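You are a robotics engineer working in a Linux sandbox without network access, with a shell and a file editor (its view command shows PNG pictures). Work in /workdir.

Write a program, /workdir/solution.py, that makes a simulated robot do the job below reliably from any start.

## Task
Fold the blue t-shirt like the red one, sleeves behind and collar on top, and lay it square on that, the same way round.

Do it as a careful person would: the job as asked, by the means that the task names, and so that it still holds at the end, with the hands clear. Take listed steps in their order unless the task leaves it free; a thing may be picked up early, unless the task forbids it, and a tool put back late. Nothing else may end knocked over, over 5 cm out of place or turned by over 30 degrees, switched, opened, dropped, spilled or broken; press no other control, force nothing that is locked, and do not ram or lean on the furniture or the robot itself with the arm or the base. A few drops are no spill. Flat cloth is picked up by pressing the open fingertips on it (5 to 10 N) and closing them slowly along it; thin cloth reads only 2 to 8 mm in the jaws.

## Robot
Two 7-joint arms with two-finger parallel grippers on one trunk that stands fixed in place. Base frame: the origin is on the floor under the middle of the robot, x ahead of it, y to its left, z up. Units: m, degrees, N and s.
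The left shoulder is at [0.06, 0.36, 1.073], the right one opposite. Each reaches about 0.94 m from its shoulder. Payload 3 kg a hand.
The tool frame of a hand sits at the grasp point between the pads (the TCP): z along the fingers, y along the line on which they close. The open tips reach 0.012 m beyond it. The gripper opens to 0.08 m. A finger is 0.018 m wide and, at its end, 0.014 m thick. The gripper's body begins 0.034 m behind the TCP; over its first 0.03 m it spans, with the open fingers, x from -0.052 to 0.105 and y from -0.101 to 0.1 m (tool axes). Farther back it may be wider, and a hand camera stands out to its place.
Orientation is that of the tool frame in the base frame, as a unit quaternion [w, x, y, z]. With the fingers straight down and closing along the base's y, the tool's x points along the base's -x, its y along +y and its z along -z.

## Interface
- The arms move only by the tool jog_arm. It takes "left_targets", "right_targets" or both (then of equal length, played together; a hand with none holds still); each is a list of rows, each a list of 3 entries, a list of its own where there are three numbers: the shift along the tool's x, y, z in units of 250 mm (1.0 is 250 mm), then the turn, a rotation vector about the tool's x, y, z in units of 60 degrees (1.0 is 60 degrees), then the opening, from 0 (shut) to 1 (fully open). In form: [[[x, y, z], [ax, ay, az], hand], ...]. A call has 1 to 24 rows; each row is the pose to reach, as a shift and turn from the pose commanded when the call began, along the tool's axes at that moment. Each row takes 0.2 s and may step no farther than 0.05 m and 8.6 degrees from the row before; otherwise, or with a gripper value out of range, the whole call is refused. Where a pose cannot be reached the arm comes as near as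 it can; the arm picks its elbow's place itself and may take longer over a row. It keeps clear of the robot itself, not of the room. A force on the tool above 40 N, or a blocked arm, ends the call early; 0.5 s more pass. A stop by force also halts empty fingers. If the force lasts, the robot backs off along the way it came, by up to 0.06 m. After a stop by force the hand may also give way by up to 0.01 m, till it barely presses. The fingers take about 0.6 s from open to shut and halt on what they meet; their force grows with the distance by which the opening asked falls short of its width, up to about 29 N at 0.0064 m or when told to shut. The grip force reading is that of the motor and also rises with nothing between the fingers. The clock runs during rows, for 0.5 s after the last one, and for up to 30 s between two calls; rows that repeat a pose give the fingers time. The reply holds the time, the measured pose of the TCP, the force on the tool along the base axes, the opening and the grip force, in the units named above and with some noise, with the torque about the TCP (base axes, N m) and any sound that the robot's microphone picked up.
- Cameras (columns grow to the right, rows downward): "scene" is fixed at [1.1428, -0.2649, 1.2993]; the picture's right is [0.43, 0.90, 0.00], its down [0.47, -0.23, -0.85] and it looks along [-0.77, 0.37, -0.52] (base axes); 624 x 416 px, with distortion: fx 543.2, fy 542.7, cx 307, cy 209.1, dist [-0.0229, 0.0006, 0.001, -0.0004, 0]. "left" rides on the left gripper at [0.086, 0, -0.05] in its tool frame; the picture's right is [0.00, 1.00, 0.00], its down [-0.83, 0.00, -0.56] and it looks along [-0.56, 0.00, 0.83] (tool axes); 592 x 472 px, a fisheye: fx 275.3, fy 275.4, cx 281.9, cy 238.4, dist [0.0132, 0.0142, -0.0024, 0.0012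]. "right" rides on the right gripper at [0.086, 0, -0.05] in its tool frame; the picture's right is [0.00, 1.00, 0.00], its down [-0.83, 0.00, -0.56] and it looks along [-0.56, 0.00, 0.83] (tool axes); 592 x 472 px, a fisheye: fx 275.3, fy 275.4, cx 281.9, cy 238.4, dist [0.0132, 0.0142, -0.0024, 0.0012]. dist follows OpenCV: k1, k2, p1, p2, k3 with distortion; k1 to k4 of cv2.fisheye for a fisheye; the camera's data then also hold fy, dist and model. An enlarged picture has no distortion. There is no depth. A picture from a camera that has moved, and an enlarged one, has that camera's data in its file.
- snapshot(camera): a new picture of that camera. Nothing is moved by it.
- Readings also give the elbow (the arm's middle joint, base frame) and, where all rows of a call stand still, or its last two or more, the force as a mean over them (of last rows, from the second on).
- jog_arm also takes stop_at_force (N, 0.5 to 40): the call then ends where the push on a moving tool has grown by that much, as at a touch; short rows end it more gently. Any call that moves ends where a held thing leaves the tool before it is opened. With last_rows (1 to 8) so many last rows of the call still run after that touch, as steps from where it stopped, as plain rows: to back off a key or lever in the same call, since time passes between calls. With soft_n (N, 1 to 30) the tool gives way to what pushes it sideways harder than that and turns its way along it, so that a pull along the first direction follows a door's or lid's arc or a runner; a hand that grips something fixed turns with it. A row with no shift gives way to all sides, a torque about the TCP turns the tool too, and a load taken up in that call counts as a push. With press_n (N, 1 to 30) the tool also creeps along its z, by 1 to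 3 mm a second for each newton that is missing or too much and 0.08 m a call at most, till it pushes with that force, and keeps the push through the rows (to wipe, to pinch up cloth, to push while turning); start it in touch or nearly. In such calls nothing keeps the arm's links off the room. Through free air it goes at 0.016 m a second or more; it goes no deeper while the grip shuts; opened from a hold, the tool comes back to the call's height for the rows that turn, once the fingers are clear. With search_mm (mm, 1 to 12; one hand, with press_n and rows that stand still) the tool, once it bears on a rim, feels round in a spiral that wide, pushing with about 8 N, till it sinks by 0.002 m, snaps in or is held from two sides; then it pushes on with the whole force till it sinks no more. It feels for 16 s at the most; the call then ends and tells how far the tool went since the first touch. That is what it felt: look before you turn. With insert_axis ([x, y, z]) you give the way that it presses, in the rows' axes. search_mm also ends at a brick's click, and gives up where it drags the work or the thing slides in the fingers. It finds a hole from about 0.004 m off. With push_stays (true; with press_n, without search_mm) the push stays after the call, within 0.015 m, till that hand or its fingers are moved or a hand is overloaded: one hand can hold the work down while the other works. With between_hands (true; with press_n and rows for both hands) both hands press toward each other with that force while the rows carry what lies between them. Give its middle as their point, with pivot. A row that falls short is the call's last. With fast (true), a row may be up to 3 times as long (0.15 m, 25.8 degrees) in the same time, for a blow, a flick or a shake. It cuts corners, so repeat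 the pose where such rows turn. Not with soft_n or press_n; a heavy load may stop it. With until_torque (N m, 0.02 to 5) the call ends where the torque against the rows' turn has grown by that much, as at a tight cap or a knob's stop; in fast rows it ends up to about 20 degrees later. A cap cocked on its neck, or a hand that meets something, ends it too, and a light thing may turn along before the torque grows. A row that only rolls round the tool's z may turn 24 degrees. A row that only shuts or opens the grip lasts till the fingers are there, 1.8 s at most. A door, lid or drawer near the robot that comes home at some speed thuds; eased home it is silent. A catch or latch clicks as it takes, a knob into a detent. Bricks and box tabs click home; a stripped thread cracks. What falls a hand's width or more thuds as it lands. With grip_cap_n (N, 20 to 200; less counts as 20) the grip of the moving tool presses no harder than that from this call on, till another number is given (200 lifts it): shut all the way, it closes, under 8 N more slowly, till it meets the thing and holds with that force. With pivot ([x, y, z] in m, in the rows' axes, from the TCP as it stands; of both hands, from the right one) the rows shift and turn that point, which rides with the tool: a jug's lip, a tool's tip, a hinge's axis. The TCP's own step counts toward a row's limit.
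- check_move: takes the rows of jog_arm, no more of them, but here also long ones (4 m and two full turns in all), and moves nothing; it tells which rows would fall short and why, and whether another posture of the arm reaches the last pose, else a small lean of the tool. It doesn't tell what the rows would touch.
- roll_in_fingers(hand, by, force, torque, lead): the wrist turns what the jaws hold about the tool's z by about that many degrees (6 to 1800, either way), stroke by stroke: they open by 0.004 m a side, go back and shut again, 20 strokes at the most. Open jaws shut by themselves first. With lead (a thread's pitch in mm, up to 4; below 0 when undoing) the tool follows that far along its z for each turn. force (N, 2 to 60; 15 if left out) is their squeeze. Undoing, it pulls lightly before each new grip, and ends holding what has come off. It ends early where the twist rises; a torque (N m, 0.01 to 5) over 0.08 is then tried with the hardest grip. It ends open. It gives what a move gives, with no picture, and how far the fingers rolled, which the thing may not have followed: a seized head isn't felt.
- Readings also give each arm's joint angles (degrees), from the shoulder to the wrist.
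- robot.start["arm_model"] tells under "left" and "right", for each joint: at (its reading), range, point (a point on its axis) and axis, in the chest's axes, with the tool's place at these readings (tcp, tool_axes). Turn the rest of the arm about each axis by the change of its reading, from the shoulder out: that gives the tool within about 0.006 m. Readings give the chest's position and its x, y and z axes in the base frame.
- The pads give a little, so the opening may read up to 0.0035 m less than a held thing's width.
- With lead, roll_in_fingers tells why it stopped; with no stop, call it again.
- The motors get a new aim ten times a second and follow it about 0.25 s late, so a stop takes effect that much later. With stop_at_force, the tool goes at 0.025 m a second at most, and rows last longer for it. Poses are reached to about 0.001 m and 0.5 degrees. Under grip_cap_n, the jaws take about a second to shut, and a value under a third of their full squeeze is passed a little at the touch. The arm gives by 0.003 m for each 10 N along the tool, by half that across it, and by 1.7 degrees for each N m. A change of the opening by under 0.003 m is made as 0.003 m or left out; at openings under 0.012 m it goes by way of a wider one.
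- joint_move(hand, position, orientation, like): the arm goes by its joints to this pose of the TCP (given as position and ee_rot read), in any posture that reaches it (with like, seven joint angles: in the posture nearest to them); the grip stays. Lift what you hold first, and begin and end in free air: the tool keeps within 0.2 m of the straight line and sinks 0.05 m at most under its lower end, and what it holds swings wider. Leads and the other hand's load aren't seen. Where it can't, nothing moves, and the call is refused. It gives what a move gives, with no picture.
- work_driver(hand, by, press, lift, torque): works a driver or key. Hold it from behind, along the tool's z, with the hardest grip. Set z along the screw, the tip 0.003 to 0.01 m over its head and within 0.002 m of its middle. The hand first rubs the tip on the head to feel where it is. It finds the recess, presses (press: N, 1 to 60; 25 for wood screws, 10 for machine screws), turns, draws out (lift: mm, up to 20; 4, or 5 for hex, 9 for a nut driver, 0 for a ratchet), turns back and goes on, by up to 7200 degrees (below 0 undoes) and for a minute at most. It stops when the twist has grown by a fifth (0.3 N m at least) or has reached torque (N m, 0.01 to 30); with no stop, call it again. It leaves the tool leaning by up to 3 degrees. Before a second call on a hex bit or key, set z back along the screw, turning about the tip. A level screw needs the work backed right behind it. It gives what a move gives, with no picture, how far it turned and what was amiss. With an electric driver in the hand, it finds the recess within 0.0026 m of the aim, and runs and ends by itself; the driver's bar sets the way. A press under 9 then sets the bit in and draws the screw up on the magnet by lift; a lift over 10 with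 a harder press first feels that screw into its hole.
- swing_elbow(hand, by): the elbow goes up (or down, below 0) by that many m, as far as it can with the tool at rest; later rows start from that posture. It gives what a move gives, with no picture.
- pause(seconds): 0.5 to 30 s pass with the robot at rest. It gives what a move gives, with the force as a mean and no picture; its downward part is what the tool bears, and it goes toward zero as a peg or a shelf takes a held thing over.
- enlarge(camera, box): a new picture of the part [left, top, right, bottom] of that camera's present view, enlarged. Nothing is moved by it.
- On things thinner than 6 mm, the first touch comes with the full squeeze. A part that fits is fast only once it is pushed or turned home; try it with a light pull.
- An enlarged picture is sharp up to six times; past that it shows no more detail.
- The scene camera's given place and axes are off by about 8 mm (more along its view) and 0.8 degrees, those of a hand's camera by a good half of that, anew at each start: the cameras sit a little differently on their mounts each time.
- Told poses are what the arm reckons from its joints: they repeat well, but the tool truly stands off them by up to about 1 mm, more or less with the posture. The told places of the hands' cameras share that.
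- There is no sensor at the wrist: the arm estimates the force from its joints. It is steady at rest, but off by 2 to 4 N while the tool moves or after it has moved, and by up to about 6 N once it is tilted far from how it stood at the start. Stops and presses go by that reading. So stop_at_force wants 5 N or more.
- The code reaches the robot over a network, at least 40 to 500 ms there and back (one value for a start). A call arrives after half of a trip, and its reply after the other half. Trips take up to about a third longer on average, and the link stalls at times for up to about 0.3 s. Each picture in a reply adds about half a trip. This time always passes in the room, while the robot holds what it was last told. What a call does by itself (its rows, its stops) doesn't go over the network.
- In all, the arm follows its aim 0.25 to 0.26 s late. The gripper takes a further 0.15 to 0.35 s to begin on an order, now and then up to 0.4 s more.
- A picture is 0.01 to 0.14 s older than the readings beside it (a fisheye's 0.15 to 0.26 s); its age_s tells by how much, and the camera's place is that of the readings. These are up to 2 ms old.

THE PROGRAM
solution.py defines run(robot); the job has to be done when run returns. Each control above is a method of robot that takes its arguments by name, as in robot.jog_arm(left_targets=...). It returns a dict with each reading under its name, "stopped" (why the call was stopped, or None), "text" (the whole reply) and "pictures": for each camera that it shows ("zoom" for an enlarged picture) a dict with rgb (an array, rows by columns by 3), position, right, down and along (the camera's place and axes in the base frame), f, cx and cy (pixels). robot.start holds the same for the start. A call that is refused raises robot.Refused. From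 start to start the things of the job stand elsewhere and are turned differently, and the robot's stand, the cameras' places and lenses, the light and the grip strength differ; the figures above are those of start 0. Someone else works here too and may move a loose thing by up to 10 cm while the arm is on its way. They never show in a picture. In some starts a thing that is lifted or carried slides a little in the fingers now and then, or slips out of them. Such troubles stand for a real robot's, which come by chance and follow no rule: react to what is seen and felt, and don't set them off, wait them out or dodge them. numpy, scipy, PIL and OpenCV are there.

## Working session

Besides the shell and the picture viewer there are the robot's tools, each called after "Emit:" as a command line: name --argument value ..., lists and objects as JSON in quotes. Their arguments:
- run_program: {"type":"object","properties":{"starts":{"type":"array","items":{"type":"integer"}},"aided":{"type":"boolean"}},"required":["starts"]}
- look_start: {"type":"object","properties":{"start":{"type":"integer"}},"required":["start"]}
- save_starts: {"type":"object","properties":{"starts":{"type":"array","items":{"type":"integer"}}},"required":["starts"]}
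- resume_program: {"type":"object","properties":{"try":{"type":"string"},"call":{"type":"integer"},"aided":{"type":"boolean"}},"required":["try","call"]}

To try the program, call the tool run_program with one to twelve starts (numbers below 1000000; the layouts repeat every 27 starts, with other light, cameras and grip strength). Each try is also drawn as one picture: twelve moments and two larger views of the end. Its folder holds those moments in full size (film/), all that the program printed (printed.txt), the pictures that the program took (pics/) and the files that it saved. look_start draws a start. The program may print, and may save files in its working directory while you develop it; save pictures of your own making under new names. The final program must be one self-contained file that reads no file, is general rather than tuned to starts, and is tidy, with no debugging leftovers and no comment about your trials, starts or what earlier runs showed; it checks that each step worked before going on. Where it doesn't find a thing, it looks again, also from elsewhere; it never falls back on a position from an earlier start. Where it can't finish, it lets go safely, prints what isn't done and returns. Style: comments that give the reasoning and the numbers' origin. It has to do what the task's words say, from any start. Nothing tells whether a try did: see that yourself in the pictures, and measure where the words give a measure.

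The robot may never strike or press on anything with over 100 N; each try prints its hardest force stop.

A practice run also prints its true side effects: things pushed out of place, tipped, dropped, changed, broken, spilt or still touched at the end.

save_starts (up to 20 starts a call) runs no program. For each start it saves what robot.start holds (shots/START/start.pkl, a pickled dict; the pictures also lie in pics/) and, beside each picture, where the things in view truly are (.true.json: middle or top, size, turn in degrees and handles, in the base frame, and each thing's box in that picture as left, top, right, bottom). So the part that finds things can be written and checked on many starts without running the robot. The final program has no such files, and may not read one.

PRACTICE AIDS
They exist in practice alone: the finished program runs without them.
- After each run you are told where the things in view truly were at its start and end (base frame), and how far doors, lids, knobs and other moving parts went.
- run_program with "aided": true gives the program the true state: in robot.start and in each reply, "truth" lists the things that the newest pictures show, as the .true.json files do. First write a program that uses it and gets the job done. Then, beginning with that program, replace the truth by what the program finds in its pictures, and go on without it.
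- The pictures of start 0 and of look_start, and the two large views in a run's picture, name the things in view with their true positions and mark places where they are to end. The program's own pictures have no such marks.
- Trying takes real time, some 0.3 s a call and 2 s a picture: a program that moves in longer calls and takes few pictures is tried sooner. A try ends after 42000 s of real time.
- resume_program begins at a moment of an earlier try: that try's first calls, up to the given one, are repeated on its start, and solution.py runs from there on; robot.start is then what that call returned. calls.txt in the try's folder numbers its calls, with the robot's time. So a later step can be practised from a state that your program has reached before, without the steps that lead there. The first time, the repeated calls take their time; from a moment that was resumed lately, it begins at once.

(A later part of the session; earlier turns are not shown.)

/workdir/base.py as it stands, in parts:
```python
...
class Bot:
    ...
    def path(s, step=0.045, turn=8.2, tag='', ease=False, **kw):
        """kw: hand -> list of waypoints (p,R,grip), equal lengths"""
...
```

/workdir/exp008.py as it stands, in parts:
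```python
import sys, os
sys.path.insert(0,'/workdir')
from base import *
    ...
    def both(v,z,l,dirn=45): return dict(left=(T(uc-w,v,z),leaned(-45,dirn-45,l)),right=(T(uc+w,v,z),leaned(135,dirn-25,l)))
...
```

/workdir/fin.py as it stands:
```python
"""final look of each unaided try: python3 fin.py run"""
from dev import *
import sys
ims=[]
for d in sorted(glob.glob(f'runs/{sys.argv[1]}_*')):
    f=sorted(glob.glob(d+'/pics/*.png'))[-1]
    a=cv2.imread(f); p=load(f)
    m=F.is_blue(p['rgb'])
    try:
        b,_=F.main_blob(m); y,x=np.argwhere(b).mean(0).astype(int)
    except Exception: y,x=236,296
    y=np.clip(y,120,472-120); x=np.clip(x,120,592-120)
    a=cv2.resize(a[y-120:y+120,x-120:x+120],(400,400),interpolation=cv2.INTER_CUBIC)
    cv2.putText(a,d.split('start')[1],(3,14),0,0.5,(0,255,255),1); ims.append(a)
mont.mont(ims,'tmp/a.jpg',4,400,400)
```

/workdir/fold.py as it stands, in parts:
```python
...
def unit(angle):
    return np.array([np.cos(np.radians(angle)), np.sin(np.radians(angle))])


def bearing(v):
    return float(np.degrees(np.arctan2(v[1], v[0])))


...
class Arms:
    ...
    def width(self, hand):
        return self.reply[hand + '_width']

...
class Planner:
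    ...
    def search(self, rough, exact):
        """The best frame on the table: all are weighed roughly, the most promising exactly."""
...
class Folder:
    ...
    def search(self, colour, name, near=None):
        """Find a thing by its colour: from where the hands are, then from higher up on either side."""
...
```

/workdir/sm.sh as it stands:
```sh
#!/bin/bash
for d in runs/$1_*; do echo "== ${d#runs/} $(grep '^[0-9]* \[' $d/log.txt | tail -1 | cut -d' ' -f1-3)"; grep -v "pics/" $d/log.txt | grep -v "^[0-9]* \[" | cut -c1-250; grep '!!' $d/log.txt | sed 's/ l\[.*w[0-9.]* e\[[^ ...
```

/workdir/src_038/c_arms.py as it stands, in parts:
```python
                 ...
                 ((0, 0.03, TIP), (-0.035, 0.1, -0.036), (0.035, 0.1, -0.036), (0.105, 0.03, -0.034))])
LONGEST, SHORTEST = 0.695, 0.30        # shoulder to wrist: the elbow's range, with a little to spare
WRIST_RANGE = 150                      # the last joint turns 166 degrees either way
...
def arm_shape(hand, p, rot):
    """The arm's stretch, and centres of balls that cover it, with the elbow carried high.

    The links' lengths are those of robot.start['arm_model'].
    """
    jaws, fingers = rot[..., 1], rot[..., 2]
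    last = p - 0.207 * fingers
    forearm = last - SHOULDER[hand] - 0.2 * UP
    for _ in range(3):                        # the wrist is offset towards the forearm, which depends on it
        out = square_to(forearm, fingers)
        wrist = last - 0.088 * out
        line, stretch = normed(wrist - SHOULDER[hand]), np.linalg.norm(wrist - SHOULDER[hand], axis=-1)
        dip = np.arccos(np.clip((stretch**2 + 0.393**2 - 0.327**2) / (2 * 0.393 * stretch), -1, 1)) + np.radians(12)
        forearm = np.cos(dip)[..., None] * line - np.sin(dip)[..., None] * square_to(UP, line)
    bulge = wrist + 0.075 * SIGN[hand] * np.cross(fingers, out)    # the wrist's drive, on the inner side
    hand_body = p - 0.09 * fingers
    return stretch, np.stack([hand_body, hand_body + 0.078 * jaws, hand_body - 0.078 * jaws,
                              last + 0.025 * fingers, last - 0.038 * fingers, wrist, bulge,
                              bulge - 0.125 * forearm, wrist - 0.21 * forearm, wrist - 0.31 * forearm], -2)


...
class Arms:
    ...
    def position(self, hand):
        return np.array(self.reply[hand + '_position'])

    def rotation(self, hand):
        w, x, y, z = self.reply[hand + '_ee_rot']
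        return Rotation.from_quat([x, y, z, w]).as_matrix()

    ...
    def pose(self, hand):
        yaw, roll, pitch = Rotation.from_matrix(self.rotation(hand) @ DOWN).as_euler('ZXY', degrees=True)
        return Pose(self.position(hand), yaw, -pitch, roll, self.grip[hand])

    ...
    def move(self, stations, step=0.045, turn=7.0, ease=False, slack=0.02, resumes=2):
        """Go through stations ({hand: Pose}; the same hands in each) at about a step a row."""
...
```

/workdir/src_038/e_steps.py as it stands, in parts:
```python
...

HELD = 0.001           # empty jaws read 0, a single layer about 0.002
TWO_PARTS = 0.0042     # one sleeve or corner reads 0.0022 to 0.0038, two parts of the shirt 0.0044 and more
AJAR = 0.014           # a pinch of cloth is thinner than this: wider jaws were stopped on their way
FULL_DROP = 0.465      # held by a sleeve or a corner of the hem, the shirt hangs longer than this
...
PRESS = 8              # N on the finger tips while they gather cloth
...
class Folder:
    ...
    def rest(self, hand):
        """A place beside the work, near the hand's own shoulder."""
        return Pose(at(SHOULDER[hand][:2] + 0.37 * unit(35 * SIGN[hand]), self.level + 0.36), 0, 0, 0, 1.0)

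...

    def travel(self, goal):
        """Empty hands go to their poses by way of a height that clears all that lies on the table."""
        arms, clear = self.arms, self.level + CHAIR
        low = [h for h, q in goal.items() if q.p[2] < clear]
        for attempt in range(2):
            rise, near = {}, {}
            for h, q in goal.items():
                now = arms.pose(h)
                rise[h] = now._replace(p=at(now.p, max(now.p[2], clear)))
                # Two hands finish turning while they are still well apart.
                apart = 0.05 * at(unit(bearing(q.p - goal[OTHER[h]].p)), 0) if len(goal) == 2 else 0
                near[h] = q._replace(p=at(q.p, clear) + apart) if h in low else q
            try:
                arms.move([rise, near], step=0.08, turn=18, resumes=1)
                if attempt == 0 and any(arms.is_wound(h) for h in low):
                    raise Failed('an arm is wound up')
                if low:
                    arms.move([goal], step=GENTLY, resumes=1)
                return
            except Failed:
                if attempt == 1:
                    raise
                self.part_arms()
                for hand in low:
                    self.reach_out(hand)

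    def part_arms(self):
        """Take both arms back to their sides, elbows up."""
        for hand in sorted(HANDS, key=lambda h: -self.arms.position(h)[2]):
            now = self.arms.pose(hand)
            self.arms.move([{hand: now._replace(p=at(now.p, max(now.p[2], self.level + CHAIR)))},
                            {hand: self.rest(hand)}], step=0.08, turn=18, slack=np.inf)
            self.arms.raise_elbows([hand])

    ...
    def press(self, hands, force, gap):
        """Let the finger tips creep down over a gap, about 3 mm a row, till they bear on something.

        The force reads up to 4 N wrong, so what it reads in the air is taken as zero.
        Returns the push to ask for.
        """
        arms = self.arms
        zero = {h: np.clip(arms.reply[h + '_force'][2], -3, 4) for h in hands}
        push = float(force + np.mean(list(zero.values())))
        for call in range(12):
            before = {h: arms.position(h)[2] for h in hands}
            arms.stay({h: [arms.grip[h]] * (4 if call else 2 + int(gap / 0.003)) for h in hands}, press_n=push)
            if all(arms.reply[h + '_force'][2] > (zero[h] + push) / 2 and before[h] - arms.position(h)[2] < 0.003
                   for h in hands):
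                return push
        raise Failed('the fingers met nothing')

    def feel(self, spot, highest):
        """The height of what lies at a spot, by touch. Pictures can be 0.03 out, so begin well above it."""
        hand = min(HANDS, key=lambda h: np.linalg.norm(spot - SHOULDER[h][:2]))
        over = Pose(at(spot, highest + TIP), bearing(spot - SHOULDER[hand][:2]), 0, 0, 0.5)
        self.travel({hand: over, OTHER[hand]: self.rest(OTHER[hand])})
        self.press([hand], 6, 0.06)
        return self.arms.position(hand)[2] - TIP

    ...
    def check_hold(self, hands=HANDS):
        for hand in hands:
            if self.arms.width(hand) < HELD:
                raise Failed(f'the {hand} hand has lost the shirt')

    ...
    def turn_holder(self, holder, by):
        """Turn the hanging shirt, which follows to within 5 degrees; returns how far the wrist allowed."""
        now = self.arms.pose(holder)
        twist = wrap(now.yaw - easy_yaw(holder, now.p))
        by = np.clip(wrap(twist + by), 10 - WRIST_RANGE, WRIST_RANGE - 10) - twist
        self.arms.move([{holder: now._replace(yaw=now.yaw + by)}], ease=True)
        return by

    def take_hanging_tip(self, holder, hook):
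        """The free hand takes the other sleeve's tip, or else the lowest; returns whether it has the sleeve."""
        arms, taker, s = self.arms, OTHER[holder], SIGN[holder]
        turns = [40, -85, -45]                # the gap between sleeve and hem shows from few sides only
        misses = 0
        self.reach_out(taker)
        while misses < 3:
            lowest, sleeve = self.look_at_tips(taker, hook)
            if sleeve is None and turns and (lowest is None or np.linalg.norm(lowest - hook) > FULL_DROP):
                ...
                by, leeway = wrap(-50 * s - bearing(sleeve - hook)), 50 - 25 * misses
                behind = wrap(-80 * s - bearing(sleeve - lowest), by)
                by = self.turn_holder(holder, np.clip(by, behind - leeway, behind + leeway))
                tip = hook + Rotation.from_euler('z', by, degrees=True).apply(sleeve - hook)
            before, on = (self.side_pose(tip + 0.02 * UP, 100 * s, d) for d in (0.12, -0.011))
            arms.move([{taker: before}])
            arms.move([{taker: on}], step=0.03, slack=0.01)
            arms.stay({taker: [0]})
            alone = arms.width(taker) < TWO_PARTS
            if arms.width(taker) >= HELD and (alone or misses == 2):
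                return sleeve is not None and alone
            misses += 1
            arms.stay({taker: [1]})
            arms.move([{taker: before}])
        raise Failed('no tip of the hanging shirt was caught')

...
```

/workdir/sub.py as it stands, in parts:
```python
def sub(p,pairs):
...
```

```bash
cd /workdir && cat > tmp/e1.py <<'EOF'
import sys; sys.path.insert(0,'/workdir')
from sub import sub
sub('src/c_arms.py',[
("LONGEST, SHORTEST =","HAND_LENGTH = 0.207                    # from the TCP back to the last joint\nLONGEST, SHORTEST ="),
("last = p - 0.207 * fingers","last = p - HAND_LENGTH * fingers"),
])
sub('src/e_steps.py',[
("""    def travel(self, goal):""",'''    def risen(self, hands):
        """Poses over the hands' own that clear all that lies on the table.

        Rising brings the wrists level with the shoulders, so they go ahead till they are 0.37 from both.
        """
        poses = {h: self.arms.pose(h) for h in hands}
        offsets = np.array([q.p - HAND_LENGTH * self.arms.rotation(h)[:, 2] - shoulder
                            for h, q in poses.items() for shoulder in SHOULDER.values()])
        ahead = (np.sqrt(np.maximum(0.37**2 - offsets[:, 1]**2, 0)) - offsets[:, 0]).max(initial=0)
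        return {h: q._replace(p=at(q.p + (ahead, 0, 0), max(q.p[2], self.level + CHAIR))) for h, q in poses.items()}

    def travel(self, goal):'''),
('''        """Empty hands go to their poses by way of a height that clears all that lies on the table."""''',
 '''        """Empty hands go up, across and down to their poses."""'''),
(("""        for attempt in range(2):
            rise, near = {}, {}""","""                if attempt == 0 and any("""),
"""        near = {}
        for h, q in goal.items():
            # Two hands finish turning while they are still well apart.
            apart = 0.05 * at(unit(bearing(q.p - goal[OTHER[h]].p)), 0) if len(goal) == 2 else 0
            near[h] = q._replace(p=at(q.p, clear) + apart) if h in low else q
        for attempt in range(2):
            try:
                arms.move([self.risen(goal), near], step=0.08, turn=18, resumes=1)
"""),
("""            now = self.arms.pose(hand)
            self.arms.move([{hand: now._replace(p=at(now.p, max(now.p[2], self.level + CHAIR)))},
                            {hand: self.rest(hand)}], step=0.08, turn=18, slack=np.inf)
""","""            self.arms.move([self.risen([hand]), {hand: self.rest(hand)}], step=0.08, turn=18, slack=np.inf)
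"""),
("""            if all(arms.reply[h + '_force'][2] > (zero[h] + push) / 2 and before[h] - arms.position(h)[2] < 0.003
                   for h in hands):""","""            if all(arms.reply[h + '_force'][2] > (zero[h] + 2 * push) / 3 and before[h] - arms.position(h)[2] < 0.003
                   for h in hands):"""),
("""        The force reads up to 4 N wrong, so what it reads in the air is taken as zero.
""","""        The force reads up to 4 N wrong, so what it reads in the air is taken as zero; as moving can add
        as much again, only two thirds of the push and a standstill count as a touch.
"""),
("self.press([hand], 6, 0.06)","self.press([hand], PRESS + 1, 0.06)"),
("""        self.arms.move([{holder: now._replace(yaw=now.yaw + by)}], ease=True)
""","""        self.arms.move([{holder: now._replace(yaw=now.yaw + by)}], ease=True)
        self.check_hold([holder])
"""),
])
EOF
python3 tmp/e1.py; python3 -c "import dev"; sed -n 150,215p runs/038_start717/log.txt | grep -v "raise_elb\|>pause" | sed 's/ e\[[^]]*\]//g; s/, /,/g; s/>move//; s/spread>//; s/take_hanging_tip/tht/' | cut -c1-150 | grep -v look_at_tips
```

```text
146 [2419] t=272.3 put_down>part_arms n9F l[0.363,0.572,1.091] F-1.5 w0.08 r[0.364,-0.572,1.091] F3.4 w0.08 
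148 [2422] t=276.4 take_cuff>find_shirt>look>travel n7F l[0.362,0.572,1.09] F1.2 w0.08 r[0.552,-0.058,1.137] F0.8 w0.08 
   150 pics/179_right.png take_cuff>find_shirt>look>picture [[0.576,-0.05,0.773],[0.539,-0.126,0.774],[0.496,-0.081,0.773],[0.513,-0.125,0.78]] [0.607
151 [2426] t=281.1 take_cuff>take>travel n9F l[0.501,-0.045,0.951] F0.2 w0.048 r[0.361,-0.57,1.089] F1.4 w0.08 
152 [2429] t=283.9 take_cuff>take>travel n7 l[0.488,-0.095,0.942] F1.1 w0.048 r[0.362,-0.572,1.09] F3.1 w0.08 
154 [2432] t=287.6 take_cuff>take n10 l[0.488,-0.095,0.869] F2.2 w0.048 r[0.362,-0.572,1.09] F2.7 w0.08 
155 [2433] t=289.1 take_cuff>take>press>stay n4 l[0.488,-0.095,0.861] F2.4 w0.048 r[0.362,-0.572,1.09] F2.8 w0.08 
156 [2434] t=290.5 take_cuff>take>press>stay n4 l[0.488,-0.095,0.853] F1.0 w0.048 r[0.362,-0.572,1.09] F2.7 w0.08 
157 [2435] t=291.9 take_cuff>take>press>stay n4 l[0.488,-0.095,0.844] F0.1 w0.048 r[0.362,-0.572,1.09] F2.7 w0.08 
158 [2436] t=293.3 take_cuff>take>press>stay n4 l[0.488,-0.095,0.832] F1.6 w0.048 r[0.362,-0.572,1.09] F2.8 w0.08 
159 [2437] t=294.8 take_cuff>take>press>stay n4 l[0.488,-0.095,0.822] F1.1 w0.048 r[0.362,-0.572,1.09] F2.6 w0.08 
160 [2438] t=296.2 take_cuff>take>press>stay n4 l[0.488,-0.096,0.813] F0.8 w0.048 r[0.362,-0.572,1.09] F2.7 w0.08 
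161 [2478] t=297.6 take_cuff>take>press>stay n4 l[0.487,-0.095,0.803] F2.5 w0.048 r[0.362,-0.572,1.09] F2.7 w0.08 
162 [2538] t=299.0 take_cuff>take>press>stay n4 l[0.488,-0.095,0.796] F2.6 w0.048 r[0.362,-0.572,1.09] F2.7 w0.08 
163 [2612] t=300.4 take_cuff>take>press>stay n4 l[0.488,-0.096,0.791] F7.4 w0.048 r[0.362,-0.572,1.09] F2.6 w0.08 
164 [2680] t=301.9 take_cuff>take>press>stay n4 l[0.488,-0.096,0.791] F11.0 w0.048 r[0.362,-0.572,1.09] F2.7 w0.08 
165 [3027] t=308.3 take_cuff>take>stay n2 l[0.488,-0.097,0.791] F10.1 w0.0065 r[0.362,-0.572,1.09] F2.6 w0.08 
166 [3173] t=313.1 hang n21 l[0.488,0.099,1.416] F-1.2 w0.0045 r[0.362,-0.572,1.09] F0.2 w0.08 
168 [3222] t=315.7 tht>reach_out n4F l[0.489,0.099,1.416] F-0.5 w0.0045 r[0.6,-0.42,1.059] F1.9 w0.08 
tips [([0.01,-0.039,-0.289],0.292),([0.015,0.02,-0.252],0.253)]
177 [3391] t=324.2 tht n6 l[0.489,0.099,1.415] F-1.0 w0.0045 r[0.519,-0.058,1.146] F1.7 w0.08 
178 [3424] t=325.8 tht n5 l[0.489,0.099,1.415] F-0.2 w0.0045 r[0.497,0.07,1.147] F1.8 w0.08 
179 [3449] t=327.4 tht>stay n1 l[0.489,0.099,1.415] F0.0 w0.0045 r[0.497,0.07,1.147] F1.9 w0.0018 
180 [3531] t=331.6 swing_level n18 l[0.479,0.109,1.331] F2.3 w0.0045 r[0.48,-0.11,1.33] F0.1 w0.0018 
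181 [3565] t=333.3 stay n1 l[0.48,0.109,1.331] F0.4 w0.08 r[0.48,-0.11,1.33] F-0.2 w0.0018 
182 [3602] t=336.3 spread n8F l[0.364,0.572,1.092] F-1.2 w0.08 r[0.48,-0.11,1.33] F0.7 w0.0018 
184 [3661] t=341.0 hang n10 l[0.364,0.572,1.092] F0.5 w0.08 r[0.49,-0.1,1.42] F0.3 w0.0018 
186 [3698] t=344.0 tht>reach_out n4F l[0.6,0.419,1.061] F1.5 w0.08 r[0.49,-0.101,1.421] F0.6 w0.0018 
188 [3764] t=349.7 tht>reach_out>unwind n0 l[0.6,0.419,1.061] F-0.3 w0.08 r[0.49,-0.1,1.42] F0.4 w0.0018 
tips [([-0.005,0.019,-0.507],0.508)]
197 [3879] t=359.3 tht>turn_holder n11 l[0.625,0.177,0.942] F-0.1 w0.08 r[0.49,-0.1,1.421] F0.0 w0.0 !! stopped in row 8 (right hand): the held thing 
tips []
206 [3922] t=369.0 tht>turn_holder n18 l[0.625,0.179,0.94] F0.7 w0.08 r[0.49,-0.099,1.421] F0.9 w0.0 
```

```bash
cd /workdir && python3 - <<'EOF'
import glob,re,collections
C=collections.Counter(); 
for f in sorted(glob.glob('runs/0[23]*/log.txt')):
    L=open(f).read().split('\n')
    for i,l in enumerate(L):
        if re.search(r'(take_hanging_tip|take_other_cuff)>stay',l):
            w=[float(x) for x in re.findall(r' w(\S+)',l)]; z=[float(x) for x in re.findall(r' [lr]\[[^,]*,[^,]*, ([^]]*)\]',l)]
            t=w[z.index(min(z))]
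            if t<0.02: C[round(t*5000)/5]+=1
        if 'left the tool' in l or 'has lost' in l:
            prev=[x for x in L[:i] if re.match(r'\d+ \[',x)][-1]
            print(f[5:17],l.split(' l[')[0][:80],re.findall(r' w(\S+)',prev))
print(sorted(C.items()))
EOF
```

```text
023_start112 Mishap in the step "halve": the left hand has lost the shirt. ['0.0', '0.0035']
023_start114 Mishap in the step "stack": the right hand has lost the shirt. ['0.0055', '0.0']
026_start330 132 [2501] t=215.2 spread>take_cuff>take>stay n2 ['0.0479', '0.08']
026_start333 Mishap in the step "stack": the right hand has lost the shirt. ['0.0075', '0.0']
026_start334 Mishap in the step "halve": the left hand has lost the shirt. ['0.0', '0.0036']
029_start439 165 [2994] t=339.2 spread>take_cuff>take>stay n2 ['0.0478', '0.08']
029_start466 Mishap in the step "spread": the left hand has lost the shirt. ['0.0', '0.0799']
038_start717 197 [3879] t=359.3 spread>take_hanging_tip>turn_holder>move n11 ['0.08', '0.0018']
[(0.0, 12), (1.8, 3), (2.0, 3), (2.2, 2), (2.4, 52), (2.6, 20), (2.8, 13), (3.0, 5), (3.2, 13), (3.4, 4), (3.6, 9), (3.8, 3), (4.0, 5), (4.2, 1), (4.4, 3), (4.6, 3), (4.8, 2), (5.0, 2), (5.2, 1), (5.6, 2), (5.8, 1), (6.8, 1), (7.0, 1)]
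```

```bash
cd /workdir && cat > tmp/e1.py <<'EOF'
import sys; sys.path.insert(0,'/workdir')
from sub import sub
sub('src/e_steps.py',[
("""HELD = 0.001           # empty jaws read 0, a single layer about 0.002
TWO_PARTS = 0.0042     # one sleeve or corner reads 0.0022 to 0.0038, two parts of the shirt 0.0044 and more
""","""HELD = 0.001           # empty jaws read 0, the mere edge of a single layer 0.0018
ONE_PART = 0.002       # one sleeve or corner, held firmly, reads 0.0022 to 0.0038
TWO_PARTS = 0.0042     # two parts of the shirt read 0.0044 and more
"""),
("alone = arms.width(taker) < TWO_PARTS","good = ONE_PART <= arms.width(taker) < TWO_PARTS"),
("(alone or misses == 2)","(good or misses == 2)"),
("sleeve is not None and alone","sleeve is not None and good"),
])
EOF
python3 tmp/e1.py; python3 -c "import dev"; cp -r src src_039; for s in 734 744 748 775 771 756 757 758 759 769 772 779; do echo -n "$((s%27)) "; done
```

```text
5 15 19 19 15 0 1 2 3 13 16 23 
```

Emit:
run_program --starts '[734,744,748,775,771,756,757,758,759,769,772,779]' --aided true

```text
start 734: the program ran to its end; ended at 278 s after 142 calls; force stops 0; side effects: none; picture: runs/039_start734/film.png
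truly, at the start (base frame, m): blue t-shirt middle [0.446, -0.419, 0.752], its own corners (two of the hem, then the upper outer ends) [[0.39, -0.421, 0.733], [0.452, -0.415, 0.732], [0.452, -0.489, 0.731], [0.45, -0.296, 0.732]], the middle of its top edge [0.502, -0.404, 0.732], 22% lying open; folded red t-shirt middle [0.445, -0.12, 0.761], turned -99.0 degrees; folded white t-shirt middle [0.451, -0.127, 0.74], turned -100.0 degrees
truly, at the end (base frame, m): blue t-shirt middle [0.431, -0.12, 0.786], its own corners (two of the hem, then the upper outer ends) [[0.5, -0.11, 0.774], [0.51, -0.156, 0.773], [0.443, -0.105, 0.777], [0.471, -0.164, 0.781]], the middle of its top edge [0.549, -0.144, 0.773], 28% lying open; folded red t-shirt middle [0.445, -0.12, 0.761], turned -99.0 degrees; folded white t-shirt middle [0.451, -0.127, 0.74], turned -100.0 degrees

start 744: the program ran to its end; ended at 234 s after 126 calls; force stops 0; side effects: none; picture: runs/039_start744/film.png
truly, at the start (base frame, m): blue t-shirt middle [0.479, -0.429, 0.752], its own corners (two of the hem, then the upper outer ends) [[0.428, -0.45, 0.733], [0.484, -0.423, 0.732], [0.51, -0.492, 0.731], [0.44, -0.312, 0.732]], the middle of its top edge [0.527, -0.396, 0.732], 22% lying open; folded red t-shirt middle [0.494, -0.092, 0.761], turned -93.0 degrees; folded white t-shirt middle [0.501, -0.094, 0.74], turned -94.0 degrees
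truly, at the end (base frame, m): blue t-shirt middle [0.485, -0.089, 0.786], its own corners (two of the hem, then the upper outer ends) [[0.565, -0.085, 0.774], [0.567, -0.095, 0.774], [0.504, -0.074, 0.773], [0.512, -0.133, 0.784]], the middle of its top edge [0.6, -0.098, 0.773], 26% lying open; folded red t-shirt middle [0.494, -0.092, 0.761], turned -93.0 degrees; folded white t-shirt middle [0.501, -0.094, 0.74], turned -94.0 degrees

start 748: the program ran to its end; ended at 230 s after 119 calls; force stops 1, the hardest at 40 N; side effects: none; picture: runs/039_start748/film.png
truly, at the start (base frame, m): blue t-shirt middle [0.421, -0.431, 0.752], its own corners (two of the hem, then the upper outer ends) [[0.367, -0.444, 0.733], [0.426, -0.426, 0.732], [0.44, -0.499, 0.731], [0.401, -0.31, 0.732]], the middle of its top edge [0.473, -0.406, 0.732], 22% lying open; folded red t-shirt middle [0.542, -0.147, 0.761], turned -82.0 degrees; folded white t-shirt middle [0.55, -0.139, 0.74], turned -83.0 degrees
truly, at the end (base frame, m): blue t-shirt middle [0.532, -0.149, 0.785], its own corners (two of the hem, then the upper outer ends) [[0.615, -0.121, 0.773], [0.607, -0.138, 0.773], [0.545, -0.135, 0.772], [0.574, -0.185, 0.784]], the middle of its top edge [0.649, -0.142, 0.773], 27% lying open; folded red t-shirt middle [0.54, -0.145, 0.761], turned -82.0 degrees; folded white t-shirt middle [0.549, -0.137, 0.74], turned -83.0 degrees

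start 775: the program ran to its end; ended at 235 s after 126 calls; force stops 0; side effects: none; picture: runs/039_start775/film.png
truly, at the start (base frame, m): blue t-shirt middle [0.421, -0.431, 0.752], its own corners (two of the hem, then the upper outer ends) [[0.367, -0.444, 0.733], [0.426, -0.426, 0.732], [0.44, -0.499, 0.731], [0.401, -0.31, 0.732]], the middle of its top edge [0.473, -0.406, 0.732], 22% lying open; folded red t-shirt middle [0.542, -0.147, 0.761], turned -82.0 degrees; folded white t-shirt middle [0.55, -0.139, 0.74], turned -83.0 degrees
truly, at the end (base frame, m): blue t-shirt middle [0.532, -0.15, 0.786], its own corners (two of the hem, then the upper outer ends) [[0.612, -0.098, 0.773], [0.6, -0.141, 0.773], [0.548, -0.127, 0.772], [0.583, -0.15, 0.793]], the middle of its top edge [0.649, -0.133, 0.773], 28% lying open; folded red t-shirt middle [0.542, -0.147, 0.761], turned -82.0 degrees; folded white t-shirt middle [0.55, -0.14, 0.74], turned -83.0 degrees

start 771: the program ran to its end; ended at 244 s after 123 calls; force stops 0; side effects: none; picture: runs/039_start771/film.png
truly, at the start (base frame, m): blue t-shirt middle [0.479, -0.429, 0.752], its own corners (two of the hem, then the upper outer ends) [[0.428, -0.45, 0.733], [0.484, -0.423, 0.732], [0.51, -0.492, 0.731], [0.44, -0.312, 0.732]], the middle of its top edge [0.527, -0.396, 0.732], 22% lying open; folded red t-shirt middle [0.494, -0.092, 0.761], turned -93.0 degrees; folded white t-shirt middle [0.501, -0.094, 0.74], turned -94.0 degrees
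truly, at the end (base frame, m): blue t-shirt middle [0.479, -0.089, 0.785], its own corners (two of the hem, then the upper outer ends) [[0.561, -0.082, 0.777], [0.546, -0.094, 0.774], [0.503, -0.084, 0.773], [0.516, -0.127, 0.787]], the middle of its top edge [0.599, -0.1, 0.773], 28% lying open; folded red t-shirt middle [0.494, -0.092, 0.761], turned -93.0 degrees; folded white t-shirt middle [0.501, -0.094, 0.74], turned -94.0 degrees

start 756: the program ran to its end; ended at 242 s after 129 calls; force stops 0; side effects: none; picture: runs/039_start756/film.png
truly, at the start (base frame, m): blue t-shirt middle [0.666, -0.018, 0.752], its own corners (two of the hem, then the upper outer ends) [[0.659, -0.073, 0.733], [0.663, -0.012, 0.732], [0.736, -0.023, 0.731], [0.545, 0.006, 0.732]], the middle of its top edge [0.661, 0.039, 0.732], 22% lying open; folded red t-shirt middle [0.528, 0.227, 0.761], turned -61.0 degrees; folded white t-shirt middle [0.534, 0.229, 0.74], turned -62.0 degrees
truly, at the end (base frame, m): blue t-shirt middle [0.521, 0.225, 0.785], its own corners (two of the hem, then the upper outer ends) [[0.591, 0.297, 0.773], [0.608, 0.257, 0.773], [0.531, 0.256, 0.772], [0.564, 0.202, 0.787]], the middle of its top edge [0.618, 0.28, 0.774], 27% lying open; folded red t-shirt middle [0.528, 0.227, 0.761], turned -62.0 degrees; folded white t-shirt middle [0.533, 0.229, 0.74], turned -62.0 degrees

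start 757: the program ran to its end; ended at 239 s after 119 calls; force stops 0; side effects: none; picture: runs/039_start757/film.png
truly, at the start (base frame, m): blue t-shirt middle [0.62, -0.026, 0.752], its own corners (two of the hem, then the upper outer ends) [[0.602, -0.079, 0.733], [0.619, -0.019, 0.732], [0.687, -0.046, 0.731], [0.507, 0.022, 0.732]], the middle of its top edge [0.627, 0.031, 0.732], 22% lying open; folded red t-shirt middle [0.416, 0.213, 0.761], turned -52.0 degrees; folded white t-shirt middle [0.425, 0.214, 0.74], turned -53.0 degrees
truly, at the end (base frame, m): blue t-shirt middle [0.409, 0.206, 0.785], its own corners (two of the hem, then the upper outer ends) [[0.472, 0.277, 0.773], [0.479, 0.257, 0.773], [0.423, 0.229, 0.773], [0.46, 0.188, 0.783]], the middle of its top edge [0.497, 0.276, 0.773], 27% lying open; folded red t-shirt middle [0.416, 0.213, 0.761], turned -52.0 degrees; folded white t-shirt middle [0.425, 0.214, 0.74], turned -53.0 degrees

start 758: the program ran to its end; ended at 224 s after 120 calls; force stops 0; side effects: none; picture: runs/039_start758/film.png
truly, at the start (base frame, m): blue t-shirt middle [0.701, -0.114, 0.752], its own corners (two of the hem, then the upper outer ends) [[0.672, -0.162, 0.733], [0.701, -0.107, 0.732], [0.763, -0.147, 0.731], [0.6, -0.044, 0.732]], the middle of its top edge [0.719, -0.06, 0.732], 22% lying open; folded red t-shirt middle [0.499, 0.156, 0.761], turned -53.0 degrees; folded white t-shirt middle [0.508, 0.156, 0.74], turned -54.0 degrees
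truly, at the end (base frame, m): blue t-shirt middle [0.491, 0.152, 0.786], its own corners (two of the hem, then the upper outer ends) [[0.545, 0.215, 0.773], [0.546, 0.196, 0.775], [0.505, 0.179, 0.773], [0.543, 0.146, 0.786]], the middle of its top edge [0.587, 0.223, 0.773], 28% lying open; folded red t-shirt middle [0.499, 0.156, 0.761], turned -53.0 degrees; folded white t-shirt middle [0.508, 0.156, 0.74], turned -54.0 degrees

start 759: the program ran to its end; ended at 257 s after 123 calls; force stops 0; side effects: none; picture: runs/039_start759/film.png
truly, at the start (base frame, m): blue t-shirt middle [0.634, -0.046, 0.752], its own corners (two of the hem, then the upper outer ends) [[0.633, -0.102, 0.733], [0.631, -0.04, 0.732], [0.704, -0.044, 0.731], [0.512, -0.035, 0.732]], the middle of its top edge [0.623, 0.011, 0.732], 22% lying open; folded red t-shirt middle [0.5, 0.188, 0.761], turned -58.0 degrees; folded white t-shirt middle [0.507, 0.189, 0.74], turned -59.0 degrees
truly, at the end (base frame, m): blue t-shirt middle [0.491, 0.18, 0.785], its own corners (two of the hem, then the upper outer ends) [[0.548, 0.237, 0.778], [0.559, 0.211, 0.778], [0.505, 0.211, 0.773], [0.547, 0.157, 0.782]], the middle of its top edge [0.593, 0.246, 0.773], 28% lying open; folded red t-shirt middle [0.5, 0.188, 0.761], turned -58.0 degrees; folded white t-shirt middle [0.507, 0.189, 0.74], turned -59.0 degrees

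start 769: the program ran to its end; ended at 262 s after 121 calls; force stops 0; side effects: none; picture: runs/039_start769/film.png
truly, at the start (base frame, m): blue t-shirt middle [0.683, 0.032, 0.752], its own corners (two of the hem, then the upper outer ends) [[0.669, -0.021, 0.733], [0.681, 0.039, 0.732], [0.752, 0.019, 0.731], [0.566, 0.071, 0.732]], the middle of its top edge [0.685, 0.09, 0.732], 22% lying open; folded red t-shirt middle [0.468, 0.246, 0.761], turned -36.0 degrees; folded white t-shirt middle [0.468, 0.257, 0.74], turned -37.0 degrees
truly, at the end (base frame, m): blue t-shirt middle [0.466, 0.238, 0.785], its own corners (two of the hem, then the upper outer ends) [[0.503, 0.328, 0.773], [0.527, 0.301, 0.773], [0.463, 0.265, 0.773], [0.509, 0.231, 0.786]], the middle of its top edge [0.531, 0.334, 0.773], 27% lying open; folded red t-shirt middle [0.468, 0.246, 0.761], turned -36.0 degrees; folded white t-shirt middle [0.468, 0.257, 0.74], turned -37.0 degrees

start 772: the program ran to its end; ended at 276 s after 146 calls; force stops 0; side effects: none; picture: runs/039_start772/film.png
truly, at the start (base frame, m): blue t-shirt middle [0.645, -0.087, 0.752], its own corners (two of the hem, then the upper outer ends) [[0.615, -0.134, 0.733], [0.645, -0.08, 0.732], [0.706, -0.121, 0.731], [0.546, -0.014, 0.731]], the middle of its top edge [0.664, -0.033, 0.732], 22% lying open; folded red t-shirt middle [0.496, 0.188, 0.761], turned -42.0 degrees; folded white t-shirt middle [0.501, 0.197, 0.74], turned -43.0 degrees
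truly, at the end (base frame, m): blue t-shirt middle [0.495, 0.176, 0.784], its own corners (two of the hem, then the upper outer ends) [[0.535, 0.255, 0.773], [0.568, 0.212, 0.775], [0.497, 0.213, 0.773], [0.548, 0.169, 0.788]], the middle of its top edge [0.571, 0.268, 0.773], 30% lying open; folded red t-shirt middle [0.496, 0.188, 0.761], turned -42.0 degrees; folded white t-shirt middle [0.501, 0.197, 0.74], turned -43.0 degrees

start 779: the program ran to its end; ended at 217 s after 120 calls; force stops 0; side effects: none; picture: runs/039_start779/film.png
truly, at the start (base frame, m): blue t-shirt middle [0.623, -0.079, 0.752], its own corners (two of the hem, then the upper outer ends) [[0.605, -0.131, 0.733], [0.622, -0.072, 0.732], [0.691, -0.097, 0.731], [0.509, -0.032, 0.732]], the middle of its top edge [0.629, -0.021, 0.732], 22% lying open; folded red t-shirt middle [0.443, 0.183, 0.761], turned -31.0 degrees; folded white t-shirt middle [0.443, 0.194, 0.74], turned -32.0 degrees
truly, at the end (base frame, m): blue t-shirt middle [0.443, 0.179, 0.785], its own corners (two of the hem, then the upper outer ends) [[0.472, 0.263, 0.773], [0.491, 0.25, 0.773], [0.451, 0.208, 0.773], [0.491, 0.184, 0.79]], the middle of its top edge [0.501, 0.276, 0.773], 27% lying open; folded red t-shirt middle [0.443, 0.183, 0.761], turned -31.0 degrees; folded white t-shirt middle [0.443, 0.194, 0.74], turned -32.0 degrees
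```

```bash
cd /workdir; ./sm.sh 039 | grep -v "^mounts\|^tips" | cut -c1-230; python3 fin.py 039
```

```text
== 039_start734 141 [3211] t=278.0
doubled: 0.235 long, fold 0.059 below the print, collar at [ 0.161 -0.006]
parcel: edges off by [-0.002 -0.009  0.007 -0.002], size by [0.01  0.008], collar by -0.009, sticks out by 0.007, fills 0.89 of its rectangle
The blue shirt lies folded on the red one.
93 [2019] t=184.1 halve>release>move n3  !! left hand out of reach, approached as far as the arm can: row 3 (row 3: the arm would meet the other arm; short by 0.031 m and 0.0 degrees)
94 [2020] t=185.2 stack>look_at_pile>look>travel>move n13F  !! left hand out of reach, approached as far as the arm can: row 1 (row 1: the arm would meet the other arm; short by 0.058 m and 0.0 degrees)
97 [2025] t=191.4 stack>look_at_pile>look>travel>move>move n13F  !! left hand out of reach, approached as far as the arm can: row 3 (row 3: the arm would meet the other arm; short by 0.068 m and 8.0 degrees)
108 [2046] t=212.4 stack>take>travel>move n12F  !! left hand out of reach, approached as far as the arm can: row 12 (row 12: the arm would meet the other arm; short by 0.041 m and 0.0 degrees)
112 [2051] t=219.9 stack>take>travel>part_arms>move n13F  !! left hand out of reach, approached as far as the arm can: row 2 (row 2: the arm would meet the other arm; short by 0.058 m and 1.0 degrees)
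114 [2054] t=221.9 stack>take>travel>part_arms>move n10F  !! right hand out of reach, approached as far as the arm can: row 2 (row 2: the arm would meet the other arm; short by 0.023 m and 12.0 degrees)
117 [2057] t=224.7 stack>take>travel>reach_out>move n10F  !! left hand out of reach, approached as far as the arm can: row 1 (row 1: the arm would meet the other arm; short by 0.078 m and 1.0 degrees)
139 [3184] t=272.8 stack>release>move n3  !! right hand out of reach, approached as far as the arm can: row 1 (row 1: joint 1, 2 at its end (1 is at the shoulder); short by 0.015 m and 0.0 degrees)
== 039_start744 125 [2850] t=234.2
doubled: 0.232 long, fold 0.056 below the print, collar at [ 0.159 -0.006]
parcel: edges off by [-0.     0.01   0.005 -0.002], size by [ 0.006 -0.012], collar by -0.010, sticks out by 0.003, fills 0.93 of its rectangle
The blue shirt lies folded on the red one.
98 [1814] t=179.2 stack>look_at_pile>look>travel>move n13F  !! left hand out of reach, approached as far as the arm can: row 1 (row 1: the arm would meet the other arm; short by 0.046 m and 0.0 degrees)
== 039_start748 118 [2905] t=230.0
doubled: 0.232 long, fold 0.058 below the print, collar at [ 0.162 -0.003]
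parcel: edges off by [-0.008  0.005  0.006  0.   ], size by [ 0.013 -0.005], collar by -0.012, sticks out by 0.003, fills 0.90 of its rectangle
The blue shirt lies folded on the red one.
32 [50] t=33.9 survey>feel>press>stay n22 !! stopped in row 18 (right hand): the force on the tool passed its limit at 40 N (the readings are from after the stop); the commanded pose is now the measured one
== 039_start756 128 [3231] t=241.5
doubled: 0.224 long, fold 0.051 below the print, collar at [ 0.154 -0.   ]
parcel: edges off by [-0.002  0.001  0.     0.002], size by [0.002 0.001], collar by -0.003, sticks out by 0.005, fills 0.90 of its rectangle
The blue shirt lies folded on the red one.
== 039_start757 118 [3097] t=238.8
doubled: 0.220 long, fold 0.049 below the print, collar at [ 0.152 -0.001]
parcel: edges off by [-0.007  0.004 -0.001 -0.002], size by [ 0.006 -0.006], collar by -0.003, sticks out by 0.003, fills 0.92 of its rectangle
The blue shirt lies folded on the red one.
== 039_start758 119 [2854] t=224.2
doubled: 0.232 long, fold 0.060 below the print, collar at [ 0.163 -0.001]
parcel: edges off by [-0.004  0.007  0.005  0.002], size by [ 0.008 -0.006], collar by -0.007, sticks out by 0.004, fills 0.93 of its rectangle
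The blue shirt lies folded on the red one.
== 039_start759 122 [3338] t=256.4
doubled: 0.236 long, fold 0.062 below the print, collar at [0.165 0.   ]
parcel: edges off by [-0.008  0.002  0.006 -0.002], size by [ 0.014 -0.003], collar by -0.004, sticks out by 0.006, fills 0.93 of its rectangle
The blue shirt lies folded on the red one.
== 039_start769 120 [3138] t=261.3
doubled: 0.229 long, fold 0.050 below the print, collar at [ 0.153 -0.001]
parcel: edges off by [-0.001  0.     0.005 -0.002], size by [ 0.006 -0.002], collar by -0.003, sticks out by 0.005, fills 0.92 of its rectangle
The blue shirt lies folded on the red one.
== 039_start771 122 [3032] t=244.1
doubled: 0.235 long, fold 0.059 below the print, collar at [ 0.161 -0.001]
parcel: edges off by [-0.014  0.002  0.004  0.002], size by [ 0.019 -0.001], collar by -0.011, sticks out by 0.007, fills 0.88 of its rectangle
The blue shirt lies folded on the red one.
94 [2103] t=187.6 stack>look_at_pile>look>travel>move n13F  !! left hand out of reach, approached as far as the arm can: row 1 (row 1: the arm would meet the other arm; short by 0.034 m and 0.0 degrees)
== 039_start772 145 [3994] t=276.2
doubled: 0.235 long, fold 0.060 below the print, collar at [ 0.163 -0.003]
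parcel: edges off by [-0.004 -0.012  0.007 -0.004], size by [0.01  0.009], collar by 0.003, sticks out by 0.002, fills 0.93 of its rectangle
The blue shirt lies folded on the red one.
133 [3368] t=245.4 stack>take>press>stay n4  !! the right forearm leant on something, up to 5 N
134 [3400] t=246.8 stack>take>press>stay n4  !! the left forearm leant on something, up to 21 N
135 [3426] t=248.2 stack>take>press>stay n4  !! the right forearm leant on something, up to 18 N
136 [3608] t=255.1 stack>take>stay n2  !! the left forearm leant on something, up to 20 N
137 [3712] t=260.1 stack>carry_and_lay>move n21  !! the left forearm leant on something, up to 13 N
== 039_start775 125 [3084] t=234.9
doubled: 0.232 long, fold 0.059 below the print, collar at [0.162 0.   ]
parcel: edges off by [-0.009  0.001  0.004  0.006], size by [0.013 0.004], collar by -0.010, sticks out by 0.011, fills 0.89 of its rectangle
The blue shirt lies folded on the red one.
97 [1915] t=179.2 stack>look_at_pile>look>travel>move n13F  !! left hand out of reach, approached as far as the arm can: row 1 (row 1: the arm would meet the other arm; short by 0.07 m and 0.0 degrees)
== 039_start779 119 [2763] t=216.7
doubled: 0.224 long, fold 0.051 below the print, collar at [ 0.155 -0.   ]
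parcel: edges off by [ 0.001  0.001  0.003 -0.002], size by [ 0.002 -0.003], collar by -0.002, sticks out by 0.005, fills 0.92 of its rectangle
The blue shirt lies folded on the red one.
```

View /workdir/tmp/a.jpg

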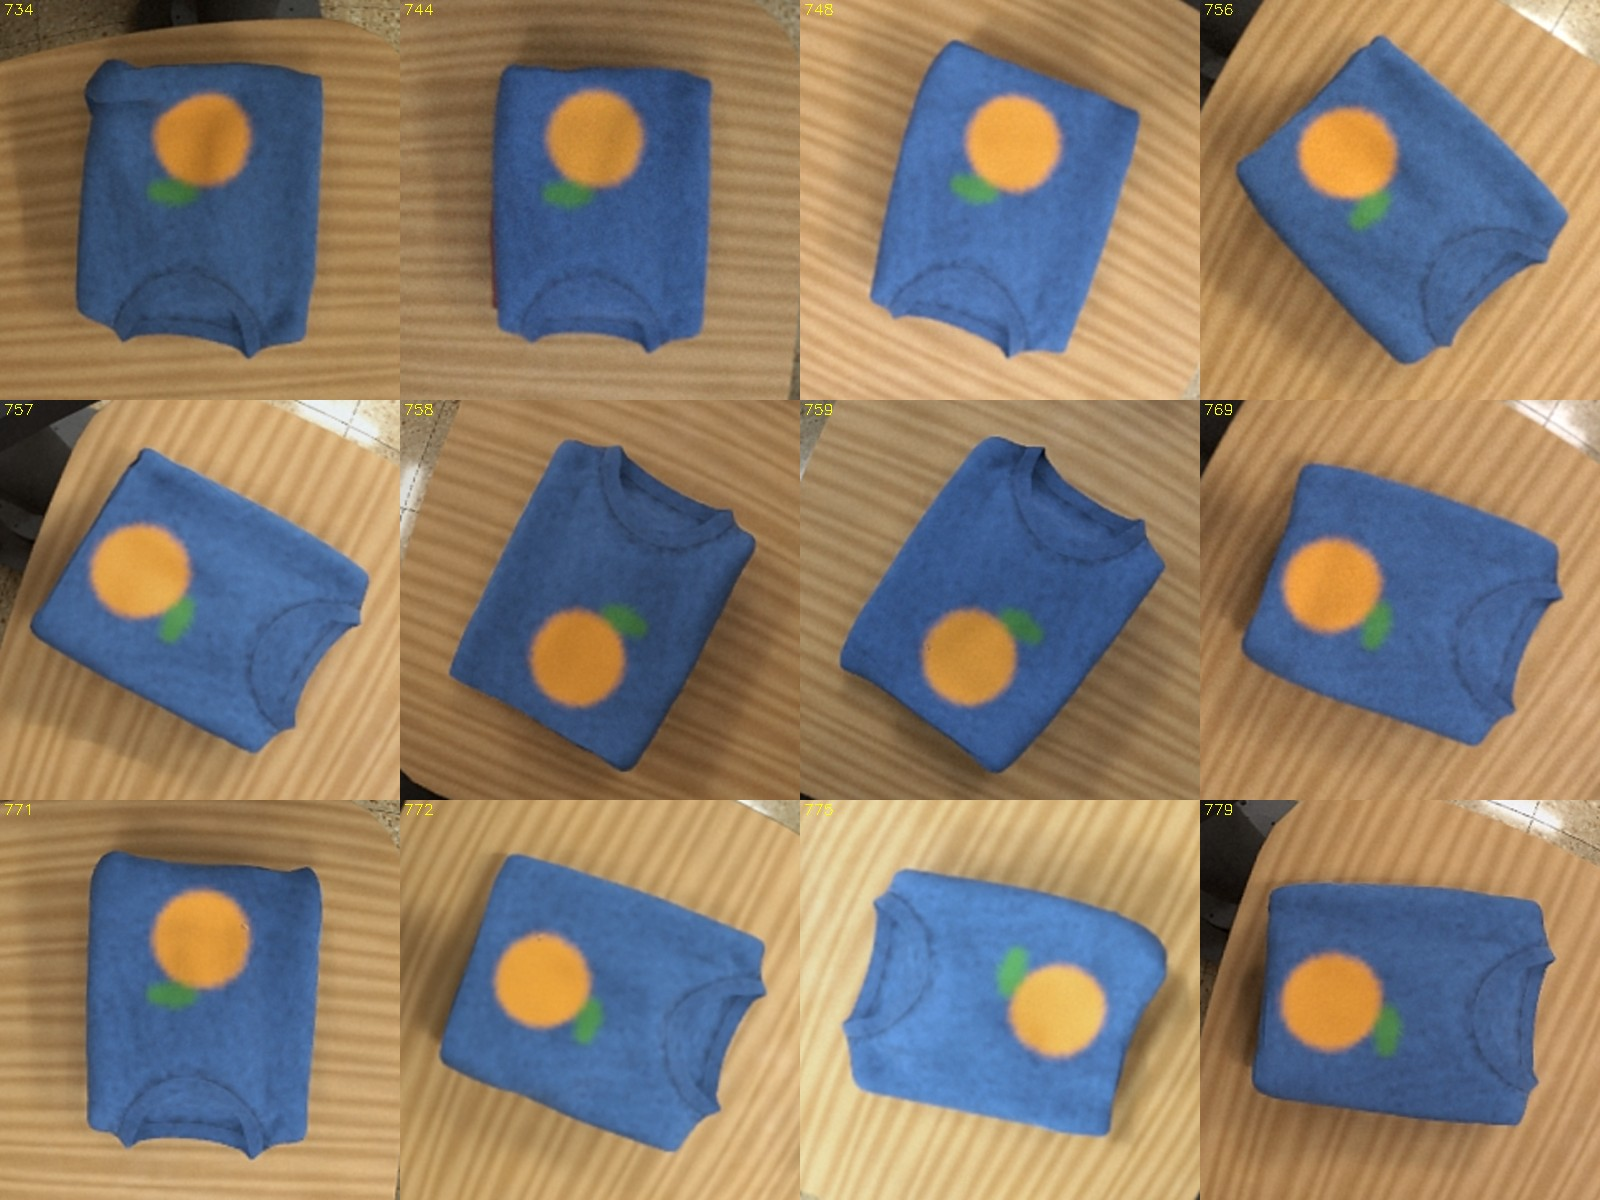

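```bash
cd /workdir; grep "leant" runs/*/log.txt | sed 's/ l\[.*w[0-9.]* e\[[^]]*\]//' | cut -c1-170; echo; grep -n "stack>take\|stack>carry" runs/039_start772/log.txt | grep -v picture | sed 's/, /,/g; s/>move//' | cut -c1-200; echo; grep "feel" runs/039_start748/log.txt | sed 's/ e\[[^]]*\]//g; s/, /,/g; s/>move//' | cut -c1-130; grep -il "leant" runs/039_start772/*.txt runs/025*/*.txt
```

```text
runs/031_start34/log.txt:444 [534] t=912.8  n22 !! stopped in row 14 (right hand): the arm was blocked (forearm on the other arm); the commanded pose is now the measured 
runs/031_start34/log.txt:472 [569] t=968.8  n7F  !! left hand out of reach, approached as far as the arm can: row 7 (row 7: the arm would meet the other arm; short by 0.0
runs/039_start772/log.txt:133 [3368] t=245.4 stack>take>press>stay n4  !! the right forearm leant on something, up to 5 N
runs/039_start772/log.txt:134 [3400] t=246.8 stack>take>press>stay n4  !! the left forearm leant on something, up to 21 N
runs/039_start772/log.txt:135 [3426] t=248.2 stack>take>press>stay n4  !! the right forearm leant on something, up to 18 N
runs/039_start772/log.txt:136 [3608] t=255.1 stack>take>stay n2  !! the left forearm leant on something, up to 20 N
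runs/039_start772/log.txt:137 [3712] t=260.1 stack>carry_and_lay>move n21  !! the left forearm leant on something, up to 13 N

131:126 [3320] t=232.3 stack>take>travel n9F l[0.658,0.017,0.952] F0.4 w0.052 e[0.25,0.21,1.29,47,36] r[0.468,-0.166,0.951] F-2.3 w0.0515 e[0.05,-0.26,1.38,-37,-18] 
132:127 [3324] t=237.0 stack>take>travel n17 l[0.621,-0.017,0.834] F-0.6 w0.052 e[0.26,0.17,1.25,49,43] r[0.503,-0.131,0.834] F-2.2 w0.0515 e[0.15,-0.19,1.34,-102,-24] 
133:128 [3324] t=238.1 stack>take>raise_elbows n0 l[0.621,-0.017,0.834] F-1.2 w0.052 e[0.27,0.19,1.26,43,42] r[0.503,-0.131,0.834] F-2.5 w0.0515 e[0.15,-0.19,1.34,-102,-24] 
134:129 [3325] t=239.2 stack>take>raise_elbows n0 l[0.621,-0.017,0.834] F-1.4 w0.052 e[0.27,0.19,1.26,43,42] r[0.503,-0.132,0.833] F-3.0 w0.0515 e[0.17,-0.21,1.34,-111,-21] 
137:132 [3347] t=244.0 stack>take n10 l[0.621,-0.018,0.76] F1.1 w0.052 e[0.36,0.3,1.19,3,56] r[0.503,-0.133,0.761] F-1.4 w0.0515 e[0.18,-0.14,1.28,-107,-38] 
138:133 [3368] t=245.4 stack>take>press>stay n4 l[0.621,-0.017,0.752] F0.7 w0.052 e[0.36,0.3,1.19,3,57] r[0.505,-0.132,0.75] F-1.2 w0.0515 e[0.19,-0.13,1.27,-108,-39]  !! the right forearm leant on so
139:134 [3400] t=246.8 stack>take>press>stay n4 l[0.623,-0.018,0.748] F6.1 w0.0518 e[0.36,0.3,1.18,4,58] r[0.505,-0.132,0.748] F6.5 w0.0514 e[0.18,-0.13,1.27,-108,-40]  !! the left forearm leant on so
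140:135 [3426] t=248.2 stack>take>press>stay n4 l[0.623,-0.018,0.748] F8.0 w0.0518 e[0.36,0.3,1.18,4,58] r[0.505,-0.132,0.748] F8.4 w0.0514 e[0.18,-0.13,1.27,-108,-40]  !! the right forearm leant on s
141:136 [3608] t=255.1 stack>take>stay n2 l[0.623,-0.017,0.748] F8.0 w0.0072 e[0.36,0.3,1.18,4,58] r[0.505,-0.132,0.748] F7.4 w0.0086 e[0.19,-0.13,1.27,-108,-40]  !! the left forearm leant on somethin
142:137 [3712] t=260.1 stack>carry_and_lay n21 l[0.512,0.265,1.132] F-1.0 w0.007 e[0.06,0.3,1.39,-32,-17] r[0.407,0.141,1.135] F-2.9 w0.0083 e[-0.0,-0.19,1.34,-44,-32]  !! the left forearm leant on so

30 [43] t=24.7 survey>feel>travel n9F l[0.363,0.571,1.079] F0.8 w0.0799 r[0.623,-0.651,0.938] F-0.4 w0.04 
31 [46] t=29.9 survey>feel>travel n19 l[0.362,0.572,1.078] F0.5 w0.0799 r[0.614,-0.602,0.8] F0.3 w0.04 
32 [50] t=33.9 survey>feel>press>stay n22 l[0.362,0.572,1.078] F0.5 w0.0799 r[0.614,-0.602,0.743] F2.2 w0.04 !! stopped in row 18 
33 [51] t=35.3 survey>feel>press>stay n4 l[0.362,0.573,1.078] F0.5 w0.0799 r[0.614,-0.602,0.743] F8.6 w0.04 
37 [59] t=42.5 survey>feel>travel n2F l[0.362,0.572,1.09] F1.2 w0.0799 r[0.551,-0.195,0.951] F0.0 w0.04 
38 [62] t=46.1 survey>feel>travel n14 l[0.363,0.573,1.091] F1.1 w0.0799 r[0.541,-0.147,0.852] F1.0 w0.04 
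39 [67] t=51.1 survey>feel>press>stay n22 l[0.363,0.573,1.091] F1.3 w0.0799 r[0.541,-0.147,0.782] F6.7 w0.04 
40 [70] t=52.5 survey>feel>press>stay n4 l[0.363,0.573,1.091] F1.3 w0.0799 r[0.54,-0.147,0.778] F8.2 w0.04 
41 [73] t=53.9 survey>feel>press>stay n4 l[0.363,0.573,1.091] F1.3 w0.0799 r[0.54,-0.147,0.778] F9.8 w0.04 
runs/039_start772/log.txt
```

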